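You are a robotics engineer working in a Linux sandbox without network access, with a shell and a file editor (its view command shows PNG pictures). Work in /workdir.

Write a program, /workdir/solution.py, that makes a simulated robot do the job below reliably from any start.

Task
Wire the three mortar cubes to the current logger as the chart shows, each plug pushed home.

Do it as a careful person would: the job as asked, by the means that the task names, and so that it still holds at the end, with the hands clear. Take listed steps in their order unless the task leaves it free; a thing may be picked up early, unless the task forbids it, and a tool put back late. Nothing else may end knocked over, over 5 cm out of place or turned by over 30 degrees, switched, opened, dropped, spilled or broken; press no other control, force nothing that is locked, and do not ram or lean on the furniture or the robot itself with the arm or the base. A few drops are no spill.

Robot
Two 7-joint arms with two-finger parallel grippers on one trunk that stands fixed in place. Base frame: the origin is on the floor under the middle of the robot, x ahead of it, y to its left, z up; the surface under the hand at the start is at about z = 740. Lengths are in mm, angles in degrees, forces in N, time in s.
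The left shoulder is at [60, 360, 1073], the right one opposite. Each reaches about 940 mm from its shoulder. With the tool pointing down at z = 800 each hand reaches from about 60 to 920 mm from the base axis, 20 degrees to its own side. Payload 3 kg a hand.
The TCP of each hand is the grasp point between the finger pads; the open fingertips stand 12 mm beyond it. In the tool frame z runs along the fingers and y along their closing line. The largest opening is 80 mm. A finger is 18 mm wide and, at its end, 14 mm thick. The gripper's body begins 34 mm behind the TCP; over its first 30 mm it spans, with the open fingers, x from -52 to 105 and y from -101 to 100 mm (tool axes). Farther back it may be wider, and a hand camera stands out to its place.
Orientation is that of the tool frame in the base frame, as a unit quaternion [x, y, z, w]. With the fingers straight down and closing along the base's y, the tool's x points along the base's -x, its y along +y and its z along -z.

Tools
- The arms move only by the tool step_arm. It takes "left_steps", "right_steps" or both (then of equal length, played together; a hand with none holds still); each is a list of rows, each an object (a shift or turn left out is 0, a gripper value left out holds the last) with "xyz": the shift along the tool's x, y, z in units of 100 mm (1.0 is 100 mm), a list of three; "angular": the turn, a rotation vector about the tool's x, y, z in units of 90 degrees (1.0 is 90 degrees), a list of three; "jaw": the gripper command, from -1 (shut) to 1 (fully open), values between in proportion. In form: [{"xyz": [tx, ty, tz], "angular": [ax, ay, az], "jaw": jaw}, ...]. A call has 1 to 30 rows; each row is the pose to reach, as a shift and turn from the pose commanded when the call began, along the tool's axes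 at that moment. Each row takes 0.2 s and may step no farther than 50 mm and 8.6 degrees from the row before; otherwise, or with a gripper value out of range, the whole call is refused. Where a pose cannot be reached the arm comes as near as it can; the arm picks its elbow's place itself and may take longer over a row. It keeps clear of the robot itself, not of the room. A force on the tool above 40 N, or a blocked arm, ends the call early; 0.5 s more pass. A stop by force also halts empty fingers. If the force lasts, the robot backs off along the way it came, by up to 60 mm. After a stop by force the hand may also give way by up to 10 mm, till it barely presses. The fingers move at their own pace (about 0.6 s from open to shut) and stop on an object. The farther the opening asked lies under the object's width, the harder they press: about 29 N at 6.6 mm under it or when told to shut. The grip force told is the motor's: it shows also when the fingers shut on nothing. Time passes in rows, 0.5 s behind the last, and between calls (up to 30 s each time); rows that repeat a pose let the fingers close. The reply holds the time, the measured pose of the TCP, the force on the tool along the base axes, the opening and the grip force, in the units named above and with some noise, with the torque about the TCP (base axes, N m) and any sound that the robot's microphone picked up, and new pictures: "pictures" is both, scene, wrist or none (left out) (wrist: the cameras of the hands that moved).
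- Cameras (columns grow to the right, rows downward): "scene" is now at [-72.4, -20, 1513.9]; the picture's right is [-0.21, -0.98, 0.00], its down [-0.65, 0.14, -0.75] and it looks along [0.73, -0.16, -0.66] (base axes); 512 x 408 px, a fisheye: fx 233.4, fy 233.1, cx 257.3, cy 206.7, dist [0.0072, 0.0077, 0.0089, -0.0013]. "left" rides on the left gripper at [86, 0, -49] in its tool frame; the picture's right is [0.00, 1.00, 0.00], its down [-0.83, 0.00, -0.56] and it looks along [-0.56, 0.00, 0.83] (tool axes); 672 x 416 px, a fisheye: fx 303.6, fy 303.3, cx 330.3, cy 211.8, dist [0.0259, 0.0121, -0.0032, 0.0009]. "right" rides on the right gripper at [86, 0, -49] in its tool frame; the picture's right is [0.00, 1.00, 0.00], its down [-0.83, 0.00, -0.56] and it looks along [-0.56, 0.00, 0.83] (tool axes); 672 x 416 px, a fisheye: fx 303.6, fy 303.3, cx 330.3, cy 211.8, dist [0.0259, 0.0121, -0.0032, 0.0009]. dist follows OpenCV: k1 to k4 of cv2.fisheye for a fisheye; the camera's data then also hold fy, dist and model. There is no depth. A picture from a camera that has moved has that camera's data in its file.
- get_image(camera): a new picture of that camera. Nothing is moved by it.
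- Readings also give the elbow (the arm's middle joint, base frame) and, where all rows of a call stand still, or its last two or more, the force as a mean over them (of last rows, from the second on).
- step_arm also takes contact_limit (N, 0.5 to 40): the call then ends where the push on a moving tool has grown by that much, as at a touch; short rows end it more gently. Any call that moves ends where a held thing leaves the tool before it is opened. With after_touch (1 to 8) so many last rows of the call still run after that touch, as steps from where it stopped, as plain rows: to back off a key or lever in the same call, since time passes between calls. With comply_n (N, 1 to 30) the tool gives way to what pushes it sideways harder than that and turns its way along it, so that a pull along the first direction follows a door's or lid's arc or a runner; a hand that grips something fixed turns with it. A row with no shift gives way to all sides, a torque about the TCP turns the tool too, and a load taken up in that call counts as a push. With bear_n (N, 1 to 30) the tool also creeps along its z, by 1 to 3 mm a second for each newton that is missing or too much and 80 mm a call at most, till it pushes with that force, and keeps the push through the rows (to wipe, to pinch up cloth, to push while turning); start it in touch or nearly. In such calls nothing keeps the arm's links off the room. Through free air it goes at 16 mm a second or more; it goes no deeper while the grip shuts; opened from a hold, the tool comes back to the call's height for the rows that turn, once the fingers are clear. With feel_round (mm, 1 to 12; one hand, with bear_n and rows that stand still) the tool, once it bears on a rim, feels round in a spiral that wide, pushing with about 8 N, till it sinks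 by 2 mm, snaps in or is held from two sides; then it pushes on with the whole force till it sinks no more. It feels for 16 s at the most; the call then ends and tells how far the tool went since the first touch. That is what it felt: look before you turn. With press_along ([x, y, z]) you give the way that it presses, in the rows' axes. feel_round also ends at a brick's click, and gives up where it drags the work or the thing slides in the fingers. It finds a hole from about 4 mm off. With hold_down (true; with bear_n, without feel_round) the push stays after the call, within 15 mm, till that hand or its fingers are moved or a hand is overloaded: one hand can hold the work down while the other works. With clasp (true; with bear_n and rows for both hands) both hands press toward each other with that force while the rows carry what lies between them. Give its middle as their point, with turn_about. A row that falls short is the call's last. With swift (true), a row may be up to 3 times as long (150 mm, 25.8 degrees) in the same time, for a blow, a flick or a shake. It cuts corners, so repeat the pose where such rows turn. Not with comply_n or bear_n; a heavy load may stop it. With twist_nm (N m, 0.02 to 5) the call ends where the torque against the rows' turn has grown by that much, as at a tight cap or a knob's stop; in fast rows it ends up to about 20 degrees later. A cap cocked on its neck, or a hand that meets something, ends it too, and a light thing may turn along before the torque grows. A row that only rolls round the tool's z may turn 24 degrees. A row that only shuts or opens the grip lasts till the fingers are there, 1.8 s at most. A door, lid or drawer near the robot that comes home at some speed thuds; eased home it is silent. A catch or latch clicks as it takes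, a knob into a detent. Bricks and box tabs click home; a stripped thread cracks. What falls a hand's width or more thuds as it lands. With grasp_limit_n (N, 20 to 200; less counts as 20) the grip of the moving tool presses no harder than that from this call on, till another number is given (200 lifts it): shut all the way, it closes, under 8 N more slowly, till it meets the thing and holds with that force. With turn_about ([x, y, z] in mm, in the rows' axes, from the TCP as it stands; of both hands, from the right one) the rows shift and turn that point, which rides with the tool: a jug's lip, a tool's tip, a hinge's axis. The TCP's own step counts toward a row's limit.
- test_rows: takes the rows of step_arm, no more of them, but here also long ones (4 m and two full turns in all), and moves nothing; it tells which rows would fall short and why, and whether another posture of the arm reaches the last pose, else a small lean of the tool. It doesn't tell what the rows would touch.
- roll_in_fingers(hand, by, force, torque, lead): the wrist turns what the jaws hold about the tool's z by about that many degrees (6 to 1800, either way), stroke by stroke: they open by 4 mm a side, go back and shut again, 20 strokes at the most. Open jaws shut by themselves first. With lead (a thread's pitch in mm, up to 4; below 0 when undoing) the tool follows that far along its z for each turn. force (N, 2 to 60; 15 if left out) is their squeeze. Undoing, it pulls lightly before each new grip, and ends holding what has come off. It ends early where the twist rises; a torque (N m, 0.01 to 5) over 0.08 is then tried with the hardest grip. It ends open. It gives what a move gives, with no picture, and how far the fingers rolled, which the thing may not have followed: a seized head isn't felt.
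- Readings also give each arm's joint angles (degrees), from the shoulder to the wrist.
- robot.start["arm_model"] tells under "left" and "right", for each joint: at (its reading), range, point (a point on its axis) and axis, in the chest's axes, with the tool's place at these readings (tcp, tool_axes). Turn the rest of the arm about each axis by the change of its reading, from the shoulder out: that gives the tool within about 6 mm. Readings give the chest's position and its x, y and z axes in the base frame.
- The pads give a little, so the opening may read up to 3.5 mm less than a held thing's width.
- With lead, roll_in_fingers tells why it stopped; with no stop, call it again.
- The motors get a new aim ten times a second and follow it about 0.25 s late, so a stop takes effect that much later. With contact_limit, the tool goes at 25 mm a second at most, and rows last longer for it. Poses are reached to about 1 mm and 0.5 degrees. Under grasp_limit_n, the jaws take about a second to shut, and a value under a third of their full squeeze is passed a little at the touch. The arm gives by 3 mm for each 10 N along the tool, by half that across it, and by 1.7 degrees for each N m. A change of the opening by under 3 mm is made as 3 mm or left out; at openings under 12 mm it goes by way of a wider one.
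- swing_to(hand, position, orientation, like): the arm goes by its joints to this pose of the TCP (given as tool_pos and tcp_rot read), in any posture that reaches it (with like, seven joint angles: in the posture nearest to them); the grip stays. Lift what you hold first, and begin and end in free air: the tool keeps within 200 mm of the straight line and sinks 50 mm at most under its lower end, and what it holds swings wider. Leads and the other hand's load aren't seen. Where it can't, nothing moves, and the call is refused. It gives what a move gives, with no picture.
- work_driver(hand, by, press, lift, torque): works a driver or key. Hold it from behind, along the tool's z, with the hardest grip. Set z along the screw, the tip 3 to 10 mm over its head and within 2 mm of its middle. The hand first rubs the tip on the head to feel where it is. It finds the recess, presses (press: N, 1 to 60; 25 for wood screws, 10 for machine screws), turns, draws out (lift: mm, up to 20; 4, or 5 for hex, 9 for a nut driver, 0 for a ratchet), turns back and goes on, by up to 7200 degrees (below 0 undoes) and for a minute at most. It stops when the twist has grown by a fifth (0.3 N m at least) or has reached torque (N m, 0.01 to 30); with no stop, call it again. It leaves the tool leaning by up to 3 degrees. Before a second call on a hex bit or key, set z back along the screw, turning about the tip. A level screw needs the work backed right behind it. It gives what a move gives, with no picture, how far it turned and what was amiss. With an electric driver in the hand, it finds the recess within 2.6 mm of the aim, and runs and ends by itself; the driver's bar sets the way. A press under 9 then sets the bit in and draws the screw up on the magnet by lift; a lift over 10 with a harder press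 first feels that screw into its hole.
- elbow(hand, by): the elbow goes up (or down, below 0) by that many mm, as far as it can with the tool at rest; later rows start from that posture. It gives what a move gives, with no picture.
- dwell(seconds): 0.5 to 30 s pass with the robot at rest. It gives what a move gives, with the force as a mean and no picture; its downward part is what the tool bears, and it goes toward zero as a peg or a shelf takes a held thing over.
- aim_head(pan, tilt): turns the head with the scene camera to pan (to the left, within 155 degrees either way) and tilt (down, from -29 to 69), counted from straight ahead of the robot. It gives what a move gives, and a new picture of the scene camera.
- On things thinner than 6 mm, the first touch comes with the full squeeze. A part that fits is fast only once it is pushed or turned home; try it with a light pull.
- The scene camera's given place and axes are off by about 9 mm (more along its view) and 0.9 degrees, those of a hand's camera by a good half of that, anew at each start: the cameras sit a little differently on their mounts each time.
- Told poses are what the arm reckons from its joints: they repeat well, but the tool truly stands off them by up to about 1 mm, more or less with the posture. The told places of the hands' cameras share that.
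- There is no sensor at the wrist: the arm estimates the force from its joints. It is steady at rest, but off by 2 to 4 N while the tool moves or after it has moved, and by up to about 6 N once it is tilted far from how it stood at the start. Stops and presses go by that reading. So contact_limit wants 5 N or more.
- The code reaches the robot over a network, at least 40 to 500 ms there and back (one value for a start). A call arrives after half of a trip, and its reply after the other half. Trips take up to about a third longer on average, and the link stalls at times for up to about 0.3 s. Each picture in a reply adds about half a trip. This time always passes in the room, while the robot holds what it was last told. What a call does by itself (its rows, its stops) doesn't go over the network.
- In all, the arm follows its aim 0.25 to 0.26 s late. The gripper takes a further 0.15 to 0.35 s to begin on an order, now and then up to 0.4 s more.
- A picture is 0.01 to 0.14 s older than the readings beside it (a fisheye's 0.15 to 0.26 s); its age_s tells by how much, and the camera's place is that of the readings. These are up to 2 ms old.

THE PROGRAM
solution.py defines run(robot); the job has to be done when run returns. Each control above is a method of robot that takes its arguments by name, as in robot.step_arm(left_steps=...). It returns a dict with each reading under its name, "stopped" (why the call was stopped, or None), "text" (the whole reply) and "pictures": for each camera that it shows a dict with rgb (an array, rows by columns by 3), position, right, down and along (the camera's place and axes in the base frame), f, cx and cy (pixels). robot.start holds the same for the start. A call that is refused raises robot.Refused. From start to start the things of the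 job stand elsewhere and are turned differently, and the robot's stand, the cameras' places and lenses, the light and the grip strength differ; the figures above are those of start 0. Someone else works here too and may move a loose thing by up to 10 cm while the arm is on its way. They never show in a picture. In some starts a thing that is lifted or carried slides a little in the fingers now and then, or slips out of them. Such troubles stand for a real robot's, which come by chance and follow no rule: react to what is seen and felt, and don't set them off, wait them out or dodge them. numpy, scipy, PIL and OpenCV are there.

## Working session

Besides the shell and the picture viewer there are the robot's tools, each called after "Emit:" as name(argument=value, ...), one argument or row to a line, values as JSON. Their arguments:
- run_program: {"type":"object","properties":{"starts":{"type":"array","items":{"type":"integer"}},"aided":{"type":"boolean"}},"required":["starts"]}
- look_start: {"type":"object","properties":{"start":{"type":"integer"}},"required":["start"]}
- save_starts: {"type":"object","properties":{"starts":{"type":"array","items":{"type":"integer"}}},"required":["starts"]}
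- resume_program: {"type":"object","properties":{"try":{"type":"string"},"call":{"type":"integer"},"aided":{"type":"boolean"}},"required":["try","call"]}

Start 0 reads:
t: 0.0
left_tool_pos: [523.4, 188.5, 1079.9]
left_tcp_rot: [0.001, 1.0, 0.0, 0.0]
left_contact_force: [0.0, 0.0, 0.0]
left_ft_torque: [0.0, 0.0, 0.0]
left_gripper_width: 80.0
left_grip_force: 0.0
left_joint angles: [15.2, -9.5, 4.9, 128.0, 0.9, 61.4, 19.5]
left_elbow: [86.1, 345.9, 1397.9]
right_tool_pos: [461.5, -271.6, 1021.4]
right_tcp_rot: [0.0, 1.0, 0.0, 0.001]
right_contact_force: [0.0, 0.0, 0.0]
right_ft_torque: [0.0, 0.0, 0.0]
right_gripper_width: 80.0
right_grip_force: 0.0
right_joint angles: [6.0, -20.2, 6.3, 147.8, 2.8, 52.3, 10.3]
right_elbow: [27.1, -354.0, 1397.9]
chest position: [0.0, 0.0, 1073.2]
chest axes: [[1.0, 0.0, 0.0], [0.0, 1.0, 0.0], [0.0, 0.0, 1.0]]
head pan, tilt: [-12.3, 41.3]
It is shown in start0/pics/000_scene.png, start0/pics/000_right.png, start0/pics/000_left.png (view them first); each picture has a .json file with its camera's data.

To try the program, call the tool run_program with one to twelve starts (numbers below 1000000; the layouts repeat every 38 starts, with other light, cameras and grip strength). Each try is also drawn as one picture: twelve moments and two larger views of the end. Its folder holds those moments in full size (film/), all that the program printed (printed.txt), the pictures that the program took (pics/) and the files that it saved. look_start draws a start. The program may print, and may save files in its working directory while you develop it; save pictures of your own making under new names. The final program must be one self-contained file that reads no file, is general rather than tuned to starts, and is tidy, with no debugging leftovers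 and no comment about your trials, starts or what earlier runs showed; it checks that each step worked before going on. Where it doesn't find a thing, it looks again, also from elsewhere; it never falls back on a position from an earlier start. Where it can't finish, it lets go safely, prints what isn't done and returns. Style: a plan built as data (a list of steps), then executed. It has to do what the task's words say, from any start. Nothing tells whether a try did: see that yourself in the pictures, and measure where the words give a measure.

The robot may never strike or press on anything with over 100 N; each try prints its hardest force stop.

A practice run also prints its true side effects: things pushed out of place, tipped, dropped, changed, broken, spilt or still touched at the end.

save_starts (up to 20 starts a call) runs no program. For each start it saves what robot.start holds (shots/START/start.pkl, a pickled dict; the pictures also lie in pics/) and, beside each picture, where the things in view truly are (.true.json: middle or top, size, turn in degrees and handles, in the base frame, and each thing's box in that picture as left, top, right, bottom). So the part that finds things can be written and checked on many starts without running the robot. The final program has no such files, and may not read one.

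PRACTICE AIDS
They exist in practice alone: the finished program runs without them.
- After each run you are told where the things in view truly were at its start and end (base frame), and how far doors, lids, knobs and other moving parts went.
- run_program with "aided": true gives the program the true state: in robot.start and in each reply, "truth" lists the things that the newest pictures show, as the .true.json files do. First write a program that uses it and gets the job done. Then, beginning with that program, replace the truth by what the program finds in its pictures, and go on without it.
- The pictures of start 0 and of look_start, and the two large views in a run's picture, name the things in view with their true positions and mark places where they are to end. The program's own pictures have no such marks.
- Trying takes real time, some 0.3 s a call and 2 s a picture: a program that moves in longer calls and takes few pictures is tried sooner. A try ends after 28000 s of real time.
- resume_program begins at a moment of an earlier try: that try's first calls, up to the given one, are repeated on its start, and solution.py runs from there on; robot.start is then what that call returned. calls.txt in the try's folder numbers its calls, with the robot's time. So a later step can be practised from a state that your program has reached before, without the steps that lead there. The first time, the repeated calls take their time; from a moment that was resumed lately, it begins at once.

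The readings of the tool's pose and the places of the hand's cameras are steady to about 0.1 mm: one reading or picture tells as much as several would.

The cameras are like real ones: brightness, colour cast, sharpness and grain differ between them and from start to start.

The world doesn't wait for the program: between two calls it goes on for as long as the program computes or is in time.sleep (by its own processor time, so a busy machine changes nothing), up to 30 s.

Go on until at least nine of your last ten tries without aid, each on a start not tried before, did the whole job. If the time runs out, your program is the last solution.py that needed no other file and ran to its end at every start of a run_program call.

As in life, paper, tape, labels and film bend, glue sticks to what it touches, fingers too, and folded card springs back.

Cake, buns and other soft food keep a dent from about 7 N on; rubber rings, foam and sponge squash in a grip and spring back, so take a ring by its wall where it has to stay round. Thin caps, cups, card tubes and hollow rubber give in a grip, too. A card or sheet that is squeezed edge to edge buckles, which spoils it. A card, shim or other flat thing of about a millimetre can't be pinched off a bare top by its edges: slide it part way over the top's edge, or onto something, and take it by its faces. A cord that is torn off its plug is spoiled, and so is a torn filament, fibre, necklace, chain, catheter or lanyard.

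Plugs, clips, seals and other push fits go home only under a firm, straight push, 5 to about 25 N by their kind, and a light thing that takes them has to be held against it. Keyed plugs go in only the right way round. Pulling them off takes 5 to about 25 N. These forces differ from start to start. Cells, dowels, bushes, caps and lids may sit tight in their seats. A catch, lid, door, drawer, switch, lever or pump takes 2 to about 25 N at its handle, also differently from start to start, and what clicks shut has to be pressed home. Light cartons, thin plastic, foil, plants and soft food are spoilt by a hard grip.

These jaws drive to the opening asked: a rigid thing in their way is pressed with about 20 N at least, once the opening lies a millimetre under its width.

```bash
cd /workdir && ls -laR . | head -50 && cat start0/pics/*.json | head -150; nproc; free -g; python3 -V
```

```text
.:
total 16
drwxr-xr-x  4 agent agent 4096 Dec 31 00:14 .
drwxr-xr-x 22 root  root  4096 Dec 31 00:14 ..
drwxr-xr-x  2 agent agent 4096 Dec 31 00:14 pics
drwxr-xr-x  3 agent agent 4096 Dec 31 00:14 start0

./pics:
total 8
drwxr-xr-x 2 agent agent 4096 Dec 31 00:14 .
drwxr-xr-x 4 agent agent 4096 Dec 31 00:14 ..

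./start0:
total 12
drwxr-xr-x 3 agent agent 4096 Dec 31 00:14 .
drwxr-xr-x 4 agent agent 4096 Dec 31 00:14 ..
drwxr-xr-x 2 agent agent 4096 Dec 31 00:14 pics

./start0/pics:
total 1196
drwxr-xr-x 2 agent agent   4096 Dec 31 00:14 .
drwxr-xr-x 3 agent agent   4096 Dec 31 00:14 ..
-rw-r--r-- 1 agent agent    271 Jan  1  1970 000_left.json
-rw-r--r-- 1 agent agent 472449 Jan  1  1970 000_left.png
-rw-r--r-- 1 agent agent    270 Jan  1  1970 000_right.json
-rw-r--r-- 1 agent agent 375876 Jan  1  1970 000_right.png
-rw-r--r-- 1 agent agent    271 Jan  1  1970 000_scene.json
-rw-r--r-- 1 agent agent 348751 Jan  1  1970 000_scene.png
{"position": [437.9, 188.8, 1128.6], "right": [0.0035, 1.0, -0.0008], "down": [0.8266, -0.0024, 0.5629], "along": [0.5629, -0.0026, -0.8266], "f": 303.6, "cx": 330.3, "cy": 211.8, "fy": 303.3, "dist": [0.0259, 0.0121, -0.0032, 0.0009], "model": "fisheye", "age_s": 0.185}{"position": [375.6, -271.8, 1070.4], "right": [0.0018, 1.0, -0.0004], "down": [0.826, -0.0012, 0.5636], "along": [0.5636, -0.0013, -0.826], "f": 303.6, "cx": 330.3, "cy": 211.8, "fy": 303.3, "dist": [0.0259, 0.0121, -0.0032, 0.0009], "model": "fisheye", "age_s": 0.247}{"position": [-72.4, -20.0, 1513.9], "right": [-0.2134, -0.977, 0.0], "down": [-0.6451, 0.1409, -0.751], "along": [0.7337, -0.1603, -0.6603], "f": 233.4, "cx": 257.3, "cy": 206.7, "fy": 233.1, "dist": [0.0072, 0.0077, 0.0089, -0.0013], "model": "fisheye", "age_s": 0.207}2
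               total        used        free      shared  buff/cache   available
Mem:               3           0           3           0           0           3
Swap:              0           0           0
Python 3.13.15
```

View /workdir/start0/pics/000_scene.png

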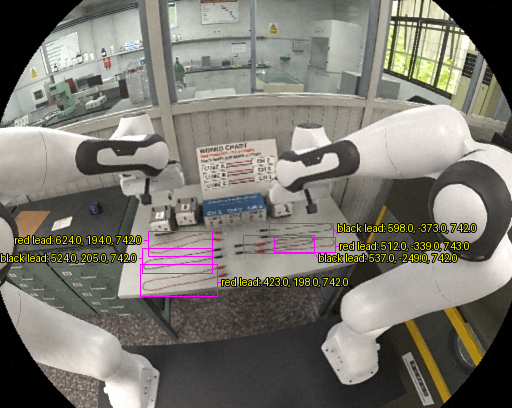

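View /workdir/start0/pics/000_right.png

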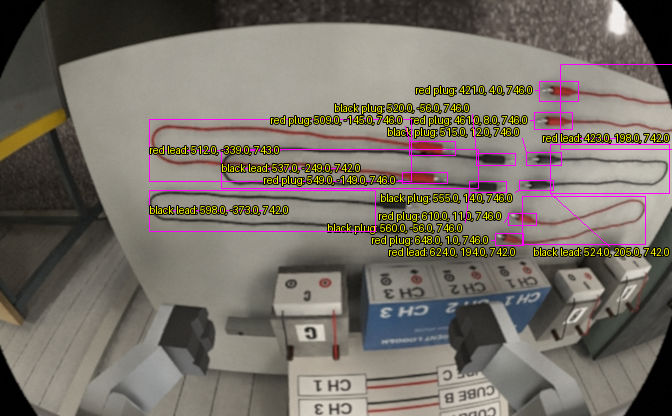

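View /workdir/start0/pics/000_left.png

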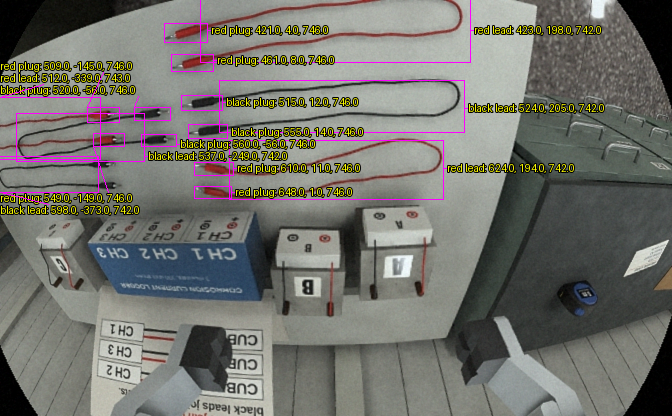

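Emit:
save_starts(
  starts=[0,1,2,3,4,5,6,7,8,9,10,11,12,13,14,15,16,17,18,19],
)

```text
shots/0: start.pkl, pics/000_scene.true.json, pics/000_right.true.json, pics/000_left.true.json
shots/1: start.pkl, pics/000_scene.true.json, pics/000_right.true.json, pics/000_left.true.json
shots/2: start.pkl, pics/000_scene.true.json, pics/000_right.true.json, pics/000_left.true.json
shots/3: start.pkl, pics/000_scene.true.json, pics/000_right.true.json, pics/000_left.true.json
shots/4: start.pkl, pics/000_scene.true.json, pics/000_right.true.json, pics/000_left.true.json
shots/5: start.pkl, pics/000_scene.true.json, pics/000_right.true.json, pics/000_left.true.json
shots/6: start.pkl, pics/000_scene.true.json, pics/000_right.true.json, pics/000_left.true.json
shots/7: start.pkl, pics/000_scene.true.json, pics/000_right.true.json, pics/000_left.true.json
shots/8: start.pkl, pics/000_scene.true.json, pics/000_right.true.json, pics/000_left.true.json
shots/9: start.pkl, pics/000_scene.true.json, pics/000_right.true.json, pics/000_left.true.json
shots/10: start.pkl, pics/000_scene.true.json, pics/000_right.true.json, pics/000_left.true.json
shots/11: start.pkl, pics/000_scene.true.json, pics/000_right.true.json, pics/000_left.true.json
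shots/12: start.pkl, pics/000_scene.true.json, pics/000_right.true.json, pics/000_left.true.json
shots/13: start.pkl, pics/000_scene.true.json, pics/000_right.true.json, pics/000_left.true.json
shots/14: start.pkl, pics/000_scene.true.json, pics/000_right.true.json, pics/000_left.true.json
shots/15: start.pkl, pics/000_scene.true.json, pics/000_right.true.json, pics/000_left.true.json
shots/16: start.pkl, pics/000_scene.true.json, pics/000_right.true.json, pics/000_left.true.json
shots/17: start.pkl, pics/000_scene.true.json, pics/000_right.true.json, pics/000_left.true.json
shots/18: start.pkl, pics/000_scene.true.json, pics/000_right.true.json, pics/000_left.true.json
shots/19: start.pkl, pics/000_scene.true.json, pics/000_right.true.json, pics/000_left.true.json
```

Emit:
save_starts(
  starts=[20,21,22,23,24,25,26,27,28,29,30,31,32,33,34,35,36,37],
)

```text
shots/20: start.pkl, pics/000_scene.true.json, pics/000_right.true.json, pics/000_left.true.json
shots/21: start.pkl, pics/000_scene.true.json, pics/000_right.true.json, pics/000_left.true.json
shots/22: start.pkl, pics/000_scene.true.json, pics/000_right.true.json, pics/000_left.true.json
shots/23: start.pkl, pics/000_scene.true.json, pics/000_right.true.json, pics/000_left.true.json
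shots/24: start.pkl, pics/000_scene.true.json, pics/000_right.true.json, pics/000_left.true.json
shots/25: start.pkl, pics/000_scene.true.json, pics/000_right.true.json, pics/000_left.true.json
shots/26: start.pkl, pics/000_scene.true.json, pics/000_right.true.json, pics/000_left.true.json
shots/27: start.pkl, pics/000_scene.true.json, pics/000_right.true.json, pics/000_left.true.json
shots/28: start.pkl, pics/000_scene.true.json, pics/000_right.true.json, pics/000_left.true.json
shots/29: start.pkl, pics/000_scene.true.json, pics/000_right.true.json, pics/000_left.true.json
shots/30: start.pkl, pics/000_scene.true.json, pics/000_right.true.json, pics/000_left.true.json
shots/31: start.pkl, pics/000_scene.true.json, pics/000_right.true.json, pics/000_left.true.json
shots/32: start.pkl, pics/000_scene.true.json, pics/000_right.true.json, pics/000_left.true.json
shots/33: start.pkl, pics/000_scene.true.json, pics/000_right.true.json, pics/000_left.true.json
shots/34: start.pkl, pics/000_scene.true.json, pics/000_right.true.json, pics/000_left.true.json
shots/35: start.pkl, pics/000_scene.true.json, pics/000_right.true.json, pics/000_left.true.json
shots/36: start.pkl, pics/000_scene.true.json, pics/000_right.true.json, pics/000_left.true.json
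shots/37: start.pkl, pics/000_scene.true.json, pics/000_right.true.json, pics/000_left.true.json
```

```bash
cd /workdir && ls -R shots/0; for f in shots/0/pics/*.true.json; do echo $f; cat $f; echo; done; python3 -c "
import pickle,pprint
s=pickle.load(open('shots/0/start.pkl','rb'))
for k,v in s.items():
    if k=='pictures':
        for c,p in v.items(): print(c,{a:(b if a!='rgb' else b.shape) for a,b in p.items()})
    else: print(k,':',v)
"; pip list 2>/dev/null
```

```text
shots/0:
pics
start.pkl

shots/0/pics:
000_left.json
000_left.png
000_left.true.json
000_right.json
000_right.png
000_right.true.json
000_scene.json
000_scene.png
000_scene.true.json
shots/0/pics/000_left.true.json
{"time_s": 0.0, "things": [{"name": "red lead", "centre": [423.0, 198.0, 742.0], "corners": [[418.0, 36.0, 746.0], [458.0, 40.0, 746.0], [424.0, 342.0, 742.0], [395.0, 339.0, 742.0]], "top_z": 746.0, "box": [200, -3, 470, 62]}, {"name": "red plug", "centre": [421.0, 4.0, 746.0], "size": [11.0, 11.0, 48.0], "yaw": 6.0, "tilt": 90, "foot_top_z": [740.0, 751.0], "box": [164, 23, 207, 42]}, {"name": "red plug", "centre": [461.0, 8.0, 746.0], "size": [11.0, 11.0, 48.0], "yaw": 6.0, "tilt": 90, "foot_top_z": [740.0, 751.0], "box": [171, 54, 213, 71]}, {"name": "black lead", "centre": [524.0, 205.0, 742.0], "corners": [[513.0, 44.0, 746.0], [553.0, 46.0, 746.0], [528.0, 350.0, 742.0], [501.0, 349.0, 742.0]], "top_z": 746.0, "box": [219, 80, 464, 132]}, {"name": "black plug", "centre": [515.0, 12.0, 746.0], "size": [11.0, 11.0, 48.0], "yaw": 3.0, "tilt": 90, "foot_top_z": [740.0, 751.0], "box": [181, 95, 222, 110]}, {"name": "black plug", "centre": [555.0, 14.0, 746.0], "size": [11.0, 11.0, 48.0], "yaw": 3.0, "tilt": 90, "foot_top_z": [740.0, 751.0], "box": [188, 124, 227, 138]}, {"name": "red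 lead", "centre": [624.0, 194.0, 742.0], "corners": [[618.0, 42.0, 746.0], [657.0, 31.0, 746.0], [620.0, 336.0, 742.0], [591.0, 335.0, 742.0]], "top_z": 746.0, "box": [229, 140, 443, 199]}, {"name": "red plug", "centre": [610.0, 11.0, 746.0], "size": [11.0, 11.0, 48.0], "yaw": -14.0, "tilt": 90, "foot_top_z": [740.0, 751.0], "box": [194, 162, 233, 175]}, {"name": "red plug", "centre": [648.0, 1.0, 746.0], "size": [11.0, 11.0, 48.0], "yaw": -14.0, "tilt": 90, "foot_top_z": [740.0, 751.0], "box": [194, 186, 231, 198]}, {"name": "black lead", "centre": [537.0, -249.0, 742.0], "corners": [[524.0, -395.0, 742.0], [553.0, -395.0, 742.0], [560.0, -88.0, 746.0], [519.0, -88.0, 746.0]], "top_z": 746.0, "box": [16, 113, 144, 161]}, {"name": "black plug", "centre": [520.0, -56.0, 746.0], "size": [11.0, 11.0, 48.0], "yaw": -1.0, "tilt": 90, "foot_top_z": [740.0, 751.0], "box": [134, 107, 170, 120]}, {"name": "black plug", "centre": [560.0, -56.0, 746.0], "size": [11.0, 11.0, 48.0], "yaw": 0.0, "tilt": 90, "foot_top_z": [740.0, 751.0], "box": [141, 134, 176, 146]}, {"name": "red lead", "centre": [512.0, -339.0, 743.0], "corners": [[515.0, -485.0, 742.0], [546.0, -181.0, 746.0], [506.0, -177.0, 746.0], [483.0, -482.0, 742.0]], "top_z": 746.0, "box": [-14, 97, 100, 159]}, {"name": "red plug", "centre": [509.0, -145.0, 746.0], "size": [11.0, 11.0, 48.0], "yaw": -5.0, "tilt": 90, "foot_top_z": [740.0, 751.0], "box": [87, 107, 119, 122]}, {"name": "red plug", "centre": [549.0, -149.0, 746.0], "size": [11.0, 11.0, 48.0], "yaw": -5.0, "tilt": 90, "foot_top_z": [740.0, 751.0], "box": [93, 133, 124, 146]}, {"name": "black lead", "centre": [598.0, -373.0, 742.0], "corners": [[607.0, -520.0, 742.0], [627.0, -214.0, 746.0], [587.0, -212.0, 746.0], [578.0, -519.0, 742.0]], "top_z": 746.0, "box":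 [-2, 156, 98, 192]}]}
shots/0/pics/000_right.true.json
{"time_s": 0.0, "things": [{"name": "red lead", "centre": [423.0, 198.0, 742.0], "corners": [[418.0, 36.0, 746.0], [458.0, 40.0, 746.0], [424.0, 342.0, 742.0], [395.0, 339.0, 742.0]], "top_z": 746.0, "box": [560, 64, 688, 149]}, {"name": "red plug", "centre": [421.0, 4.0, 746.0], "size": [11.0, 11.0, 48.0], "yaw": 6.0, "tilt": 90, "foot_top_z": [740.0, 751.0], "box": [539, 81, 578, 101]}, {"name": "red plug", "centre": [461.0, 8.0, 746.0], "size": [11.0, 11.0, 48.0], "yaw": 6.0, "tilt": 90, "foot_top_z": [740.0, 751.0], "box": [534, 112, 572, 129]}, {"name": "black lead", "centre": [524.0, 205.0, 742.0], "corners": [[513.0, 44.0, 746.0], [553.0, 46.0, 746.0], [528.0, 350.0, 742.0], [501.0, 349.0, 742.0]], "top_z": 746.0, "box": [550, 144, 669, 193]}, {"name": "black plug", "centre": [515.0, 12.0, 746.0], "size": [11.0, 11.0, 48.0], "yaw": 3.0, "tilt": 90, "foot_top_z": [740.0, 751.0], "box": [526, 152, 561, 165]}, {"name": "black plug", "centre": [555.0, 14.0, 746.0], "size": [11.0, 11.0, 48.0], "yaw": 3.0, "tilt": 90, "foot_top_z": [740.0, 751.0], "box": [519, 180, 553, 190]}, {"name": "red lead", "centre": [624.0, 194.0, 742.0], "corners": [[618.0, 42.0, 746.0], [657.0, 31.0, 746.0], [620.0, 336.0, 742.0], [591.0, 335.0, 742.0]], "top_z": 746.0, "box": [522, 196, 645, 244]}, {"name": "red plug", "centre": [610.0, 11.0, 746.0], "size": [11.0, 11.0, 48.0], "yaw": -14.0, "tilt": 90, "foot_top_z": [740.0, 751.0], "box": [508, 213, 536, 225]}, {"name": "red plug", "centre": [648.0, 1.0, 746.0], "size": [11.0, 11.0, 48.0], "yaw": -14.0, "tilt": 90, "foot_top_z": [740.0, 751.0], "box": [495, 233, 523, 245]}, {"name": "black lead", "centre": [537.0, -249.0, 742.0], "corners": [[524.0, -395.0, 742.0], [553.0, -395.0, 742.0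], [560.0, -88.0, 746.0], [519.0, -88.0, 746.0]], "top_z": 746.0, "box": [221, 149, 478, 188]}, {"name": "black plug", "centre": [520.0, -56.0, 746.0], "size": [11.0, 11.0, 48.0], "yaw": -1.0, "tilt": 90, "foot_top_z": [740.0, 751.0], "box": [476, 153, 515, 165]}, {"name": "black plug", "centre": [560.0, -56.0, 746.0], "size": [11.0, 11.0, 48.0], "yaw": 0.0, "tilt": 90, "foot_top_z": [740.0, 751.0], "box": [469, 181, 506, 192]}, {"name": "red lead", "centre": [512.0, -339.0, 743.0], "corners": [[515.0, -485.0, 742.0], [546.0, -181.0, 746.0], [506.0, -177.0, 746.0], [483.0, -482.0, 742.0]], "top_z": 746.0, "box": [149, 119, 411, 181]}, {"name": "red plug", "centre": [509.0, -145.0, 746.0], "size": [11.0, 11.0, 48.0], "yaw": -5.0, "tilt": 90, "foot_top_z": [740.0, 751.0], "box": [409, 141, 455, 155]}, {"name": "red plug", "centre": [549.0, -149.0, 746.0], "size": [11.0, 11.0, 48.0], "yaw": -5.0, "tilt": 90, "foot_top_z": [740.0, 751.0], "box": [402, 172, 447, 183]}, {"name": "black lead", "centre": [598.0, -373.0, 742.0], "corners": [[607.0, -520.0, 742.0], [627.0, -214.0, 746.0], [587.0, -212.0, 746.0], [578.0, -519.0, 742.0]], "top_z": 746.0, "box": [149, 190, 375, 231]}]}
shots/0/pics/000_scene.true.json
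{"time_s": 0.0, "things": [{"name": "red lead", "centre": [423.0, 198.0, 742.0], "corners": [[418.0, 36.0, 746.0], [458.0, 40.0, 746.0], [424.0, 342.0, 742.0], [395.0, 339.0, 742.0]], "top_z": 746.0, "box": [140, 264, 217, 296]}, {"name": "red plug", "centre": [421.0, 4.0, 746.0], "size": [11.0, 11.0, 48.0], "yaw": 6.0, "tilt": 90, "foot_top_z": [740.0, 751.0]}, {"name": "red plug", "centre": [461.0, 8.0, 746.0], "size": [11.0, 11.0, 48.0], "yaw": 6.0, "tilt": 90, "foot_top_z": [740.0, 751.0]}, {"name": "black lead", "centre": [524.0, 205.0, 742.0], "corners": [[513.0, 44.0, 746.0], [553.0, 46.0, 746.0], [528.0, 350.0, 742.0], [501.0, 349.0, 742.0]], "top_z": 746.0, "box": [142, 248, 212, 273]}, {"name": "black plug", "centre": [515.0, 12.0, 746.0], "size": [11.0, 11.0, 48.0], "yaw": 3.0, "tilt": 90, "foot_top_z": [740.0, 751.0]}, {"name": "black plug", "centre": [555.0, 14.0, 746.0], "size": [11.0, 11.0, 48.0], "yaw": 3.0, "tilt": 90, "foot_top_z": [740.0, 751.0]}, {"name": "red lead", "centre": [624.0, 194.0, 742.0], "corners": [[618.0, 42.0, 746.0], [657.0, 31.0, 746.0], [620.0, 336.0, 742.0], [591.0, 335.0, 742.0]], "top_z": 746.0, "box": [148, 231, 212, 256]}, {"name": "red plug", "centre": [610.0, 11.0, 746.0], "size": [11.0, 11.0, 48.0], "yaw": -14.0, "tilt": 90, "foot_top_z": [740.0, 751.0]}, {"name": "red plug", "centre": [648.0, 1.0, 746.0], "size": [11.0, 11.0, 48.0], "yaw": -14.0, "tilt": 90, "foot_top_z": [740.0, 751.0]}, {"name": "black lead", "centre": [537.0, -249.0, 742.0], "corners": [[524.0, -395.0, 742.0], [553.0, -395.0, 742.0], [560.0, -88.0, 746.0], [519.0, -88.0, 746.0]], "top_z": 746.0, "box": [243, 235, 314, 253]}, {"name": "black plug", "centre": [520.0, -56.0, 746.0], "size": [11.0, 11.0, 48.0], "yaw": -1.0, "tilt": 90, "foot_top_z": [740.0, 751.0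]}, {"name": "black plug", "centre": [560.0, -56.0, 746.0], "size": [11.0, 11.0, 48.0], "yaw": 0.0, "tilt": 90, "foot_top_z": [740.0, 751.0]}, {"name": "red lead", "centre": [512.0, -339.0, 743.0], "corners": [[515.0, -485.0, 742.0], [546.0, -181.0, 746.0], [506.0, -177.0, 746.0], [483.0, -482.0, 742.0]], "top_z": 746.0, "box": [274, 237, 335, 252]}, {"name": "red plug", "centre": [509.0, -145.0, 746.0], "size": [11.0, 11.0, 48.0], "yaw": -5.0, "tilt": 90, "foot_top_z": [740.0, 751.0]}, {"name": "red plug", "centre": [549.0, -149.0, 746.0], "size": [11.0, 11.0, 48.0], "yaw": -5.0, "tilt": 90, "foot_top_z": [740.0, 751.0]}, {"name": "black lead", "centre": [598.0, -373.0, 742.0], "corners": [[607.0, -520.0, 742.0], [627.0, -214.0, 746.0], [587.0, -212.0, 746.0], [578.0, -519.0, 742.0]], "top_z": 746.0, "box": [269, 223, 333, 237]}]}
stopped : None
text : t: 0.0
left_tool_pos: [523.4, 188.5, 1079.9]
left_tcp_rot: [0.001, 1.0, 0.0, 0.0]
left_contact_force: [0.0, 0.0, 0.0]
left_ft_torque: [0.0, 0.0, 0.0]
left_gripper_width: 80.0
left_grip_force: 0.0
left_joint angles: [15.2, -9.5, 4.9, 128.0, 0.9, 61.4, 19.5]
left_elbow: [86.1, 345.9, 1397.9]
right_tool_pos: [461.5, -271.6, 1021.4]
right_tcp_rot: [0.0, 1.0, 0.0, 0.001]
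right_contact_force: [0.0, 0.0, 0.0]
right_ft_torque: [0.0, 0.0, 0.0]
right_gripper_width: 80.0
right_grip_force: 0.0
right_joint angles: [6.0, -20.2, 6.3, 147.8, 2.8, 52.3, 10.3]
right_elbow: [27.1, -354.0, 1397.9]
chest position: [0.0, 0.0, 1073.2]
chest axes: [[1.0, 0.0, 0.0], [0.0, 1.0, 0.0], [0.0, 0.0, 1.0]]
head pan, tilt: [-12.3, 41.3]
t : 0.0
left_tool_pos : [523.4, 188.5, 1079.9]
left_tcp_rot : [0.001, 1.0, 0.0, 0.0]
left_contact_force : [0.0, 0.0, 0.0]
left_ft_torque : [0.0, 0.0, 0.0]
left_gripper_width : 80.0
left_grip_force : 0.0
left_joint angles : [15.2, -9.5, 4.9, 128.0, 0.9, 61.4, 19.5]
left_elbow : [86.1, 345.9, 1397.9]
right_tool_pos : [461.5, -271.6, 1021.4]
right_tcp_rot : [0.0, 1.0, 0.0, 0.001]
right_contact_force : [0.0, 0.0, 0.0]
right_ft_torque : [0.0, 0.0, 0.0]
right_gripper_width : 80.0
right_grip_force : 0.0
right_joint angles : [6.0, -20.2, 6.3, 147.8, 2.8, 52.3, 10.3]
right_elbow : [27.1, -354.0, 1397.9]
chest position : [0.0, 0.0, 1073.2]
chest axes : [[1.0, 0.0, 0.0], [0.0, 1.0, 0.0], [0.0, 0.0, 1.0]]
head pan, tilt : [-12.3, 41.3]
scene {'position': array([ -72.4,  -20. , 1513.9]), 'right': array([-0.2134, -0.977 ,  0.    ]), 'down': array([-0.6451,  0.1409, -0.751 ]), 'along': array([ 0.7337, -0.1603, -0.6603]), 'f': 233.4, 'cx': 257.3, 'cy': 206.7, 'fy': 233.1, 'dist': array([ 0.0072,  0.0077,  0.0089, -0.0013]), 'model': 'fisheye', 'age_s': 0.207, 'rgb': (408, 512, 3)}
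right {'position': array([ 375.6, -271.8, 1070.4]), 'right': array([ 1.8e-03,  1.0e+00, -4.0e-04]), 'down': array([ 0.826 , -0.0012,  0.5636]), 'along': array([ 0.5636, -0.0013, -0.826 ]), 'f': 303.6, 'cx': 330.3, 'cy': 211.8, 'fy': 303.3, 'dist': array([ 0.0259,  0.0121, -0.0032,  0.0009]), 'model': 'fisheye', 'age_s': 0.247, 'rgb': (416, 672, 3)}
left {'position': array([ 437.9,  188.8, 1128.6]), 'right': array([ 3.5e-03,  1.0e+00, -8.0e-04]), 'down': array([ 0.8266, -0.0024,  0.5629]), 'along': array([ 0.5629, -0.0026, -0.8266]), 'f': 303.6, 'cx': 330.3, 'cy': 211.8, 'fy': 303.3, 'dist': array([ 0.0259,  0.0121, -0.0032,  0.0009]), 'model': 'fisheye', 'age_s': 0.185, 'rgb': (416, 672, 3)}
arm_model : {'left': {'at': [15.21, -9.49, 4.89, 128.01, 0.9, 61.45, 19.47], 'range': [[-164.0, 164.0], [-99.0, 99.0], [-164.0, 164.0], [6.0, 174.0], [-164.0, 164.0], [-33.0, 179.0], [-209.0, 119.0]], 'point': [[60.0, 360.0, 0.0], [60.0, 360.0, 0.0], [9.7, 373.7, 311.7], [86.1, 345.6, 325.2], [440.6, 218.0, 214.1], [440.6, 218.0, 214.1], [523.5, 188.5, 107.1]], 'axis': [[0.0, 0.0, -1.0], [0.2624, 0.965, 0.0], [0.1591, -0.0433, -0.9863], [0.3425, 0.9394, 0.014], [-0.8275, 0.2946, 0.478], [0.3355, 0.9421, 0.0002], [0.0, -0.0002, 1.0]], 'slides': [False, False, False, False, False, False, False], 'tcp': [523.5, 188.6, 7.1], 'tool_axes': [[-1.0, 0.0024, 0.0], [0.0024, 1.0, 0.0002], [0.0, 0.0002, -1.0]]}, 'right': {'at': [6.01, -20.23, 6.32, 147.83, 2.79, 52.26, 10.26], 'range': [[-164.0, 164.0], [-99.0, 99.0], [-164.0, 164.0], [6.0, 174.0], [-164.0, 164.0], [-33.0, 179.0], [-209.0, 119.0]], 'point': [[60.0, -360.0, 0.0], [60.0, -360.0, 0.0], [-48.7, -371.4, 296.5], [26.9, -354.4, 324.9], [374.8, -287.4, 155.4], [374.8, -287.4, 155.4], [461.5, -271.7, 48.5]], 'axis': [[0.0, 0.0, 1.0], [-0.1046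, 0.9945, 0.0], [-0.3439, -0.0362, 0.9383], [-0.2067, 0.9777, -0.0381], [0.7789, 0.1409, -0.6112], [-0.1776, 0.9841, 0.0004], [0.0011, 0.0006, -1.0]], 'slides': [False, False, False, False, False, False, False], 'tcp': [461.6, -271.6, -51.5], 'tool_axes': [[-1.0, 0.0005, -0.0011], [0.0005, 1.0, 0.0006], [0.0011, 0.0006, -1.0]]}}
```

```bash
cd /workdir && python3 -c "
import numpy, scipy, cv2, PIL
print(numpy.__version__, scipy.__version__, cv2.__version__, PIL.__version__)
import pkgutil
print([m.name for m in pkgutil.iter_modules() if 'site-packages' in str(m.module_finder)])
"
mkdir -p dev && cat > dev/view.py <<'E'
import sys, cv2, numpy as np, pickle
def load(n): return pickle.load(open(f'/workdir/shots/{n}/start.pkl','rb'))
if __name__=='__main__':
    s=load(0)
    for c in ['left','right','scene']:
        im=s['pictures'][c]['rgb']
        if c!='scene': im=im[::-1,::-1]
        cv2.imwrite(f'/workdir/dev/v_{c}.png',cv2.resize(im[:,:,::-1],None,fx=2.5,fy=2.5,interpolation=cv2.INTER_CUBIC))
E
python3 dev/view.py; which gcc g++ cc; fc-list | head
```

```text
2.3.5 1.16.1 4.12.0 12.3.0
['OpenGL', 'PIL', 'absl', 'etils', 'fsspec', 'glfw', 'importlib_resources', 'mujoco', 'numpy', 'scipy', 'typing_extensions', 'zipp']which: no gcc in (/usr/local/sbin:/usr/local/bin:/usr/sbin:/usr/bin:/sbin:/bin)
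which: no g++ in (/usr/local/sbin:/usr/local/bin:/usr/sbin:/usr/bin:/sbin:/bin)
which: no cc in (/usr/local/sbin:/usr/local/bin:/usr/sbin:/usr/bin:/sbin:/bin)
bash: fc-list: command not found
```

View /workdir/dev/v_left.png

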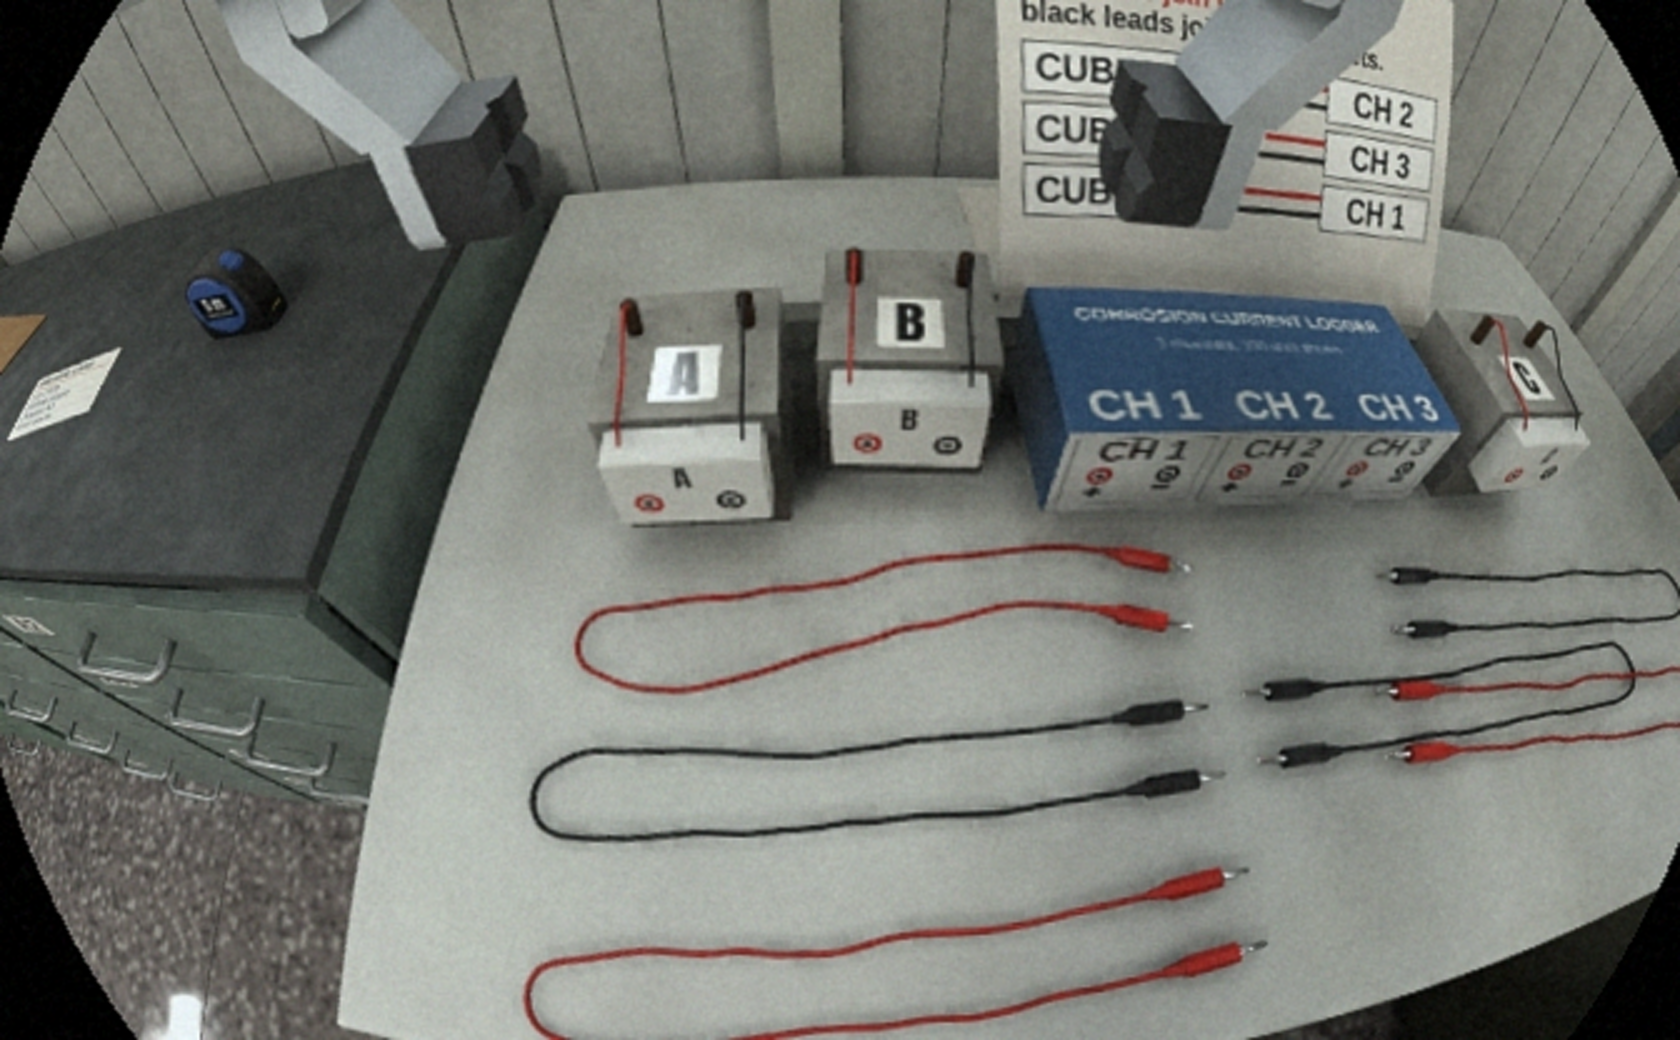

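View /workdir/dev/v_scene.png

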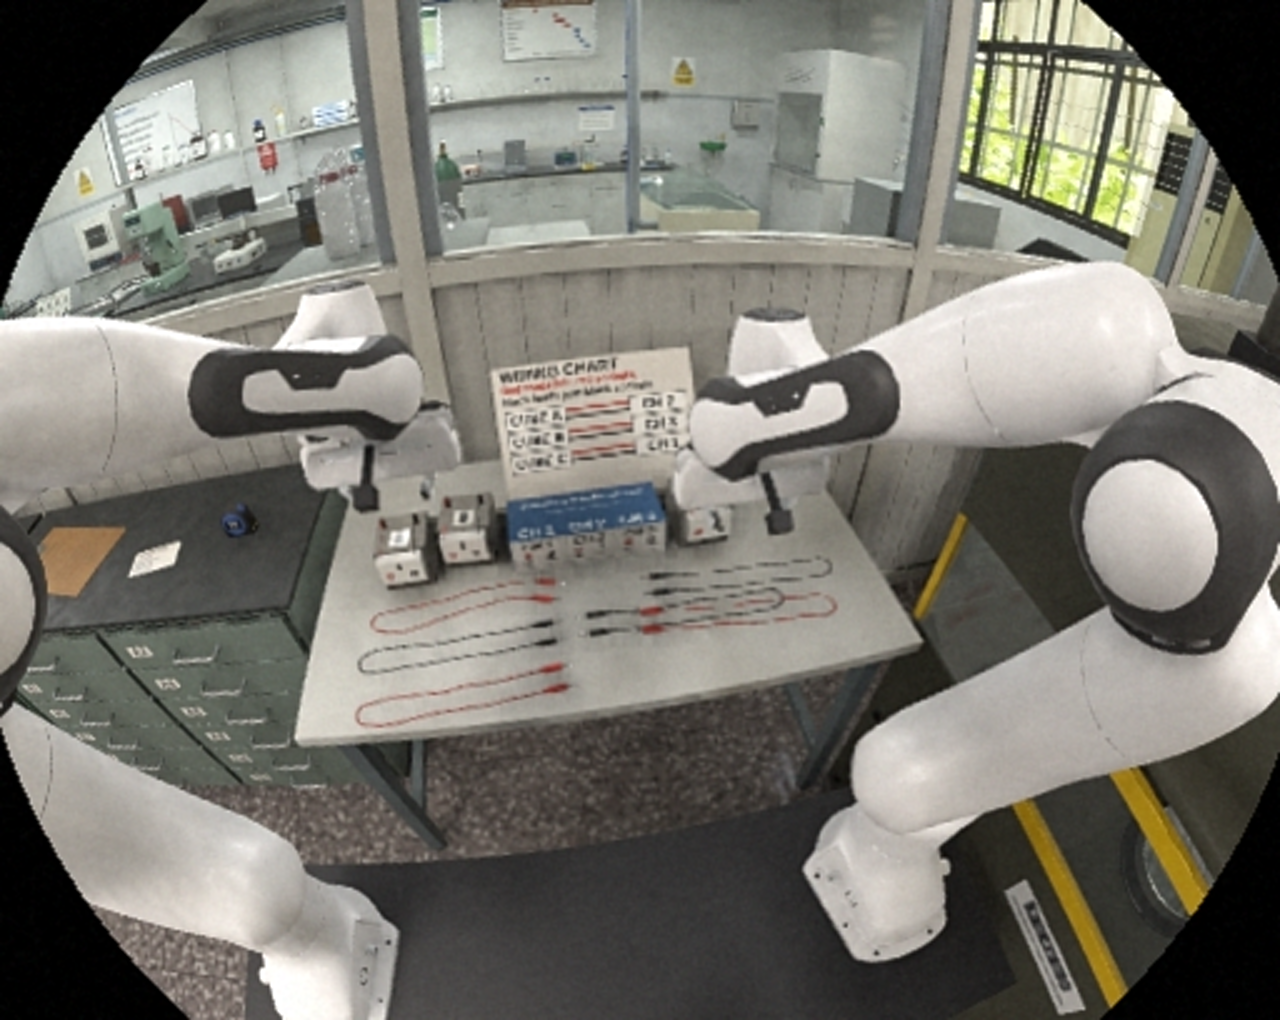

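```bash
cd /workdir && cat > dev/mont.py <<'E'
import sys, cv2, numpy as np, pickle
sys.path.insert(0,'/workdir/dev')
from view import load
def mont(ims,cols):
    h,w=ims[0].shape[:2]
    rows=(len(ims)+cols-1)//cols
    M=np.zeros((rows*h,cols*w,3),np.uint8)
    for i,im in enumerate(ims): M[i//cols*h:(i//cols+1)*h,i%cols*w:(i%cols+1)*w]=im
    return M
if __name__=='__main__':
  for k in range(2):
    ims=[]
    for n in range(k*20,min(38,k*20+20)):
        im=load(n)['pictures']['scene']['rgb'][110:330,100:420,::-1].copy()
        im=cv2.resize(im,None,fx=1.5,fy=1.5,interpolation=cv2.INTER_CUBIC)
        cv2.putText(im,str(n),(5,25),0,0.9,(0,255,255),2)
        ims.append(im)
    cv2.imwrite(f'/workdir/dev/m{k}.png',mont(ims,4))
E
python3 dev/mont.py
```

```text
(no output)
```

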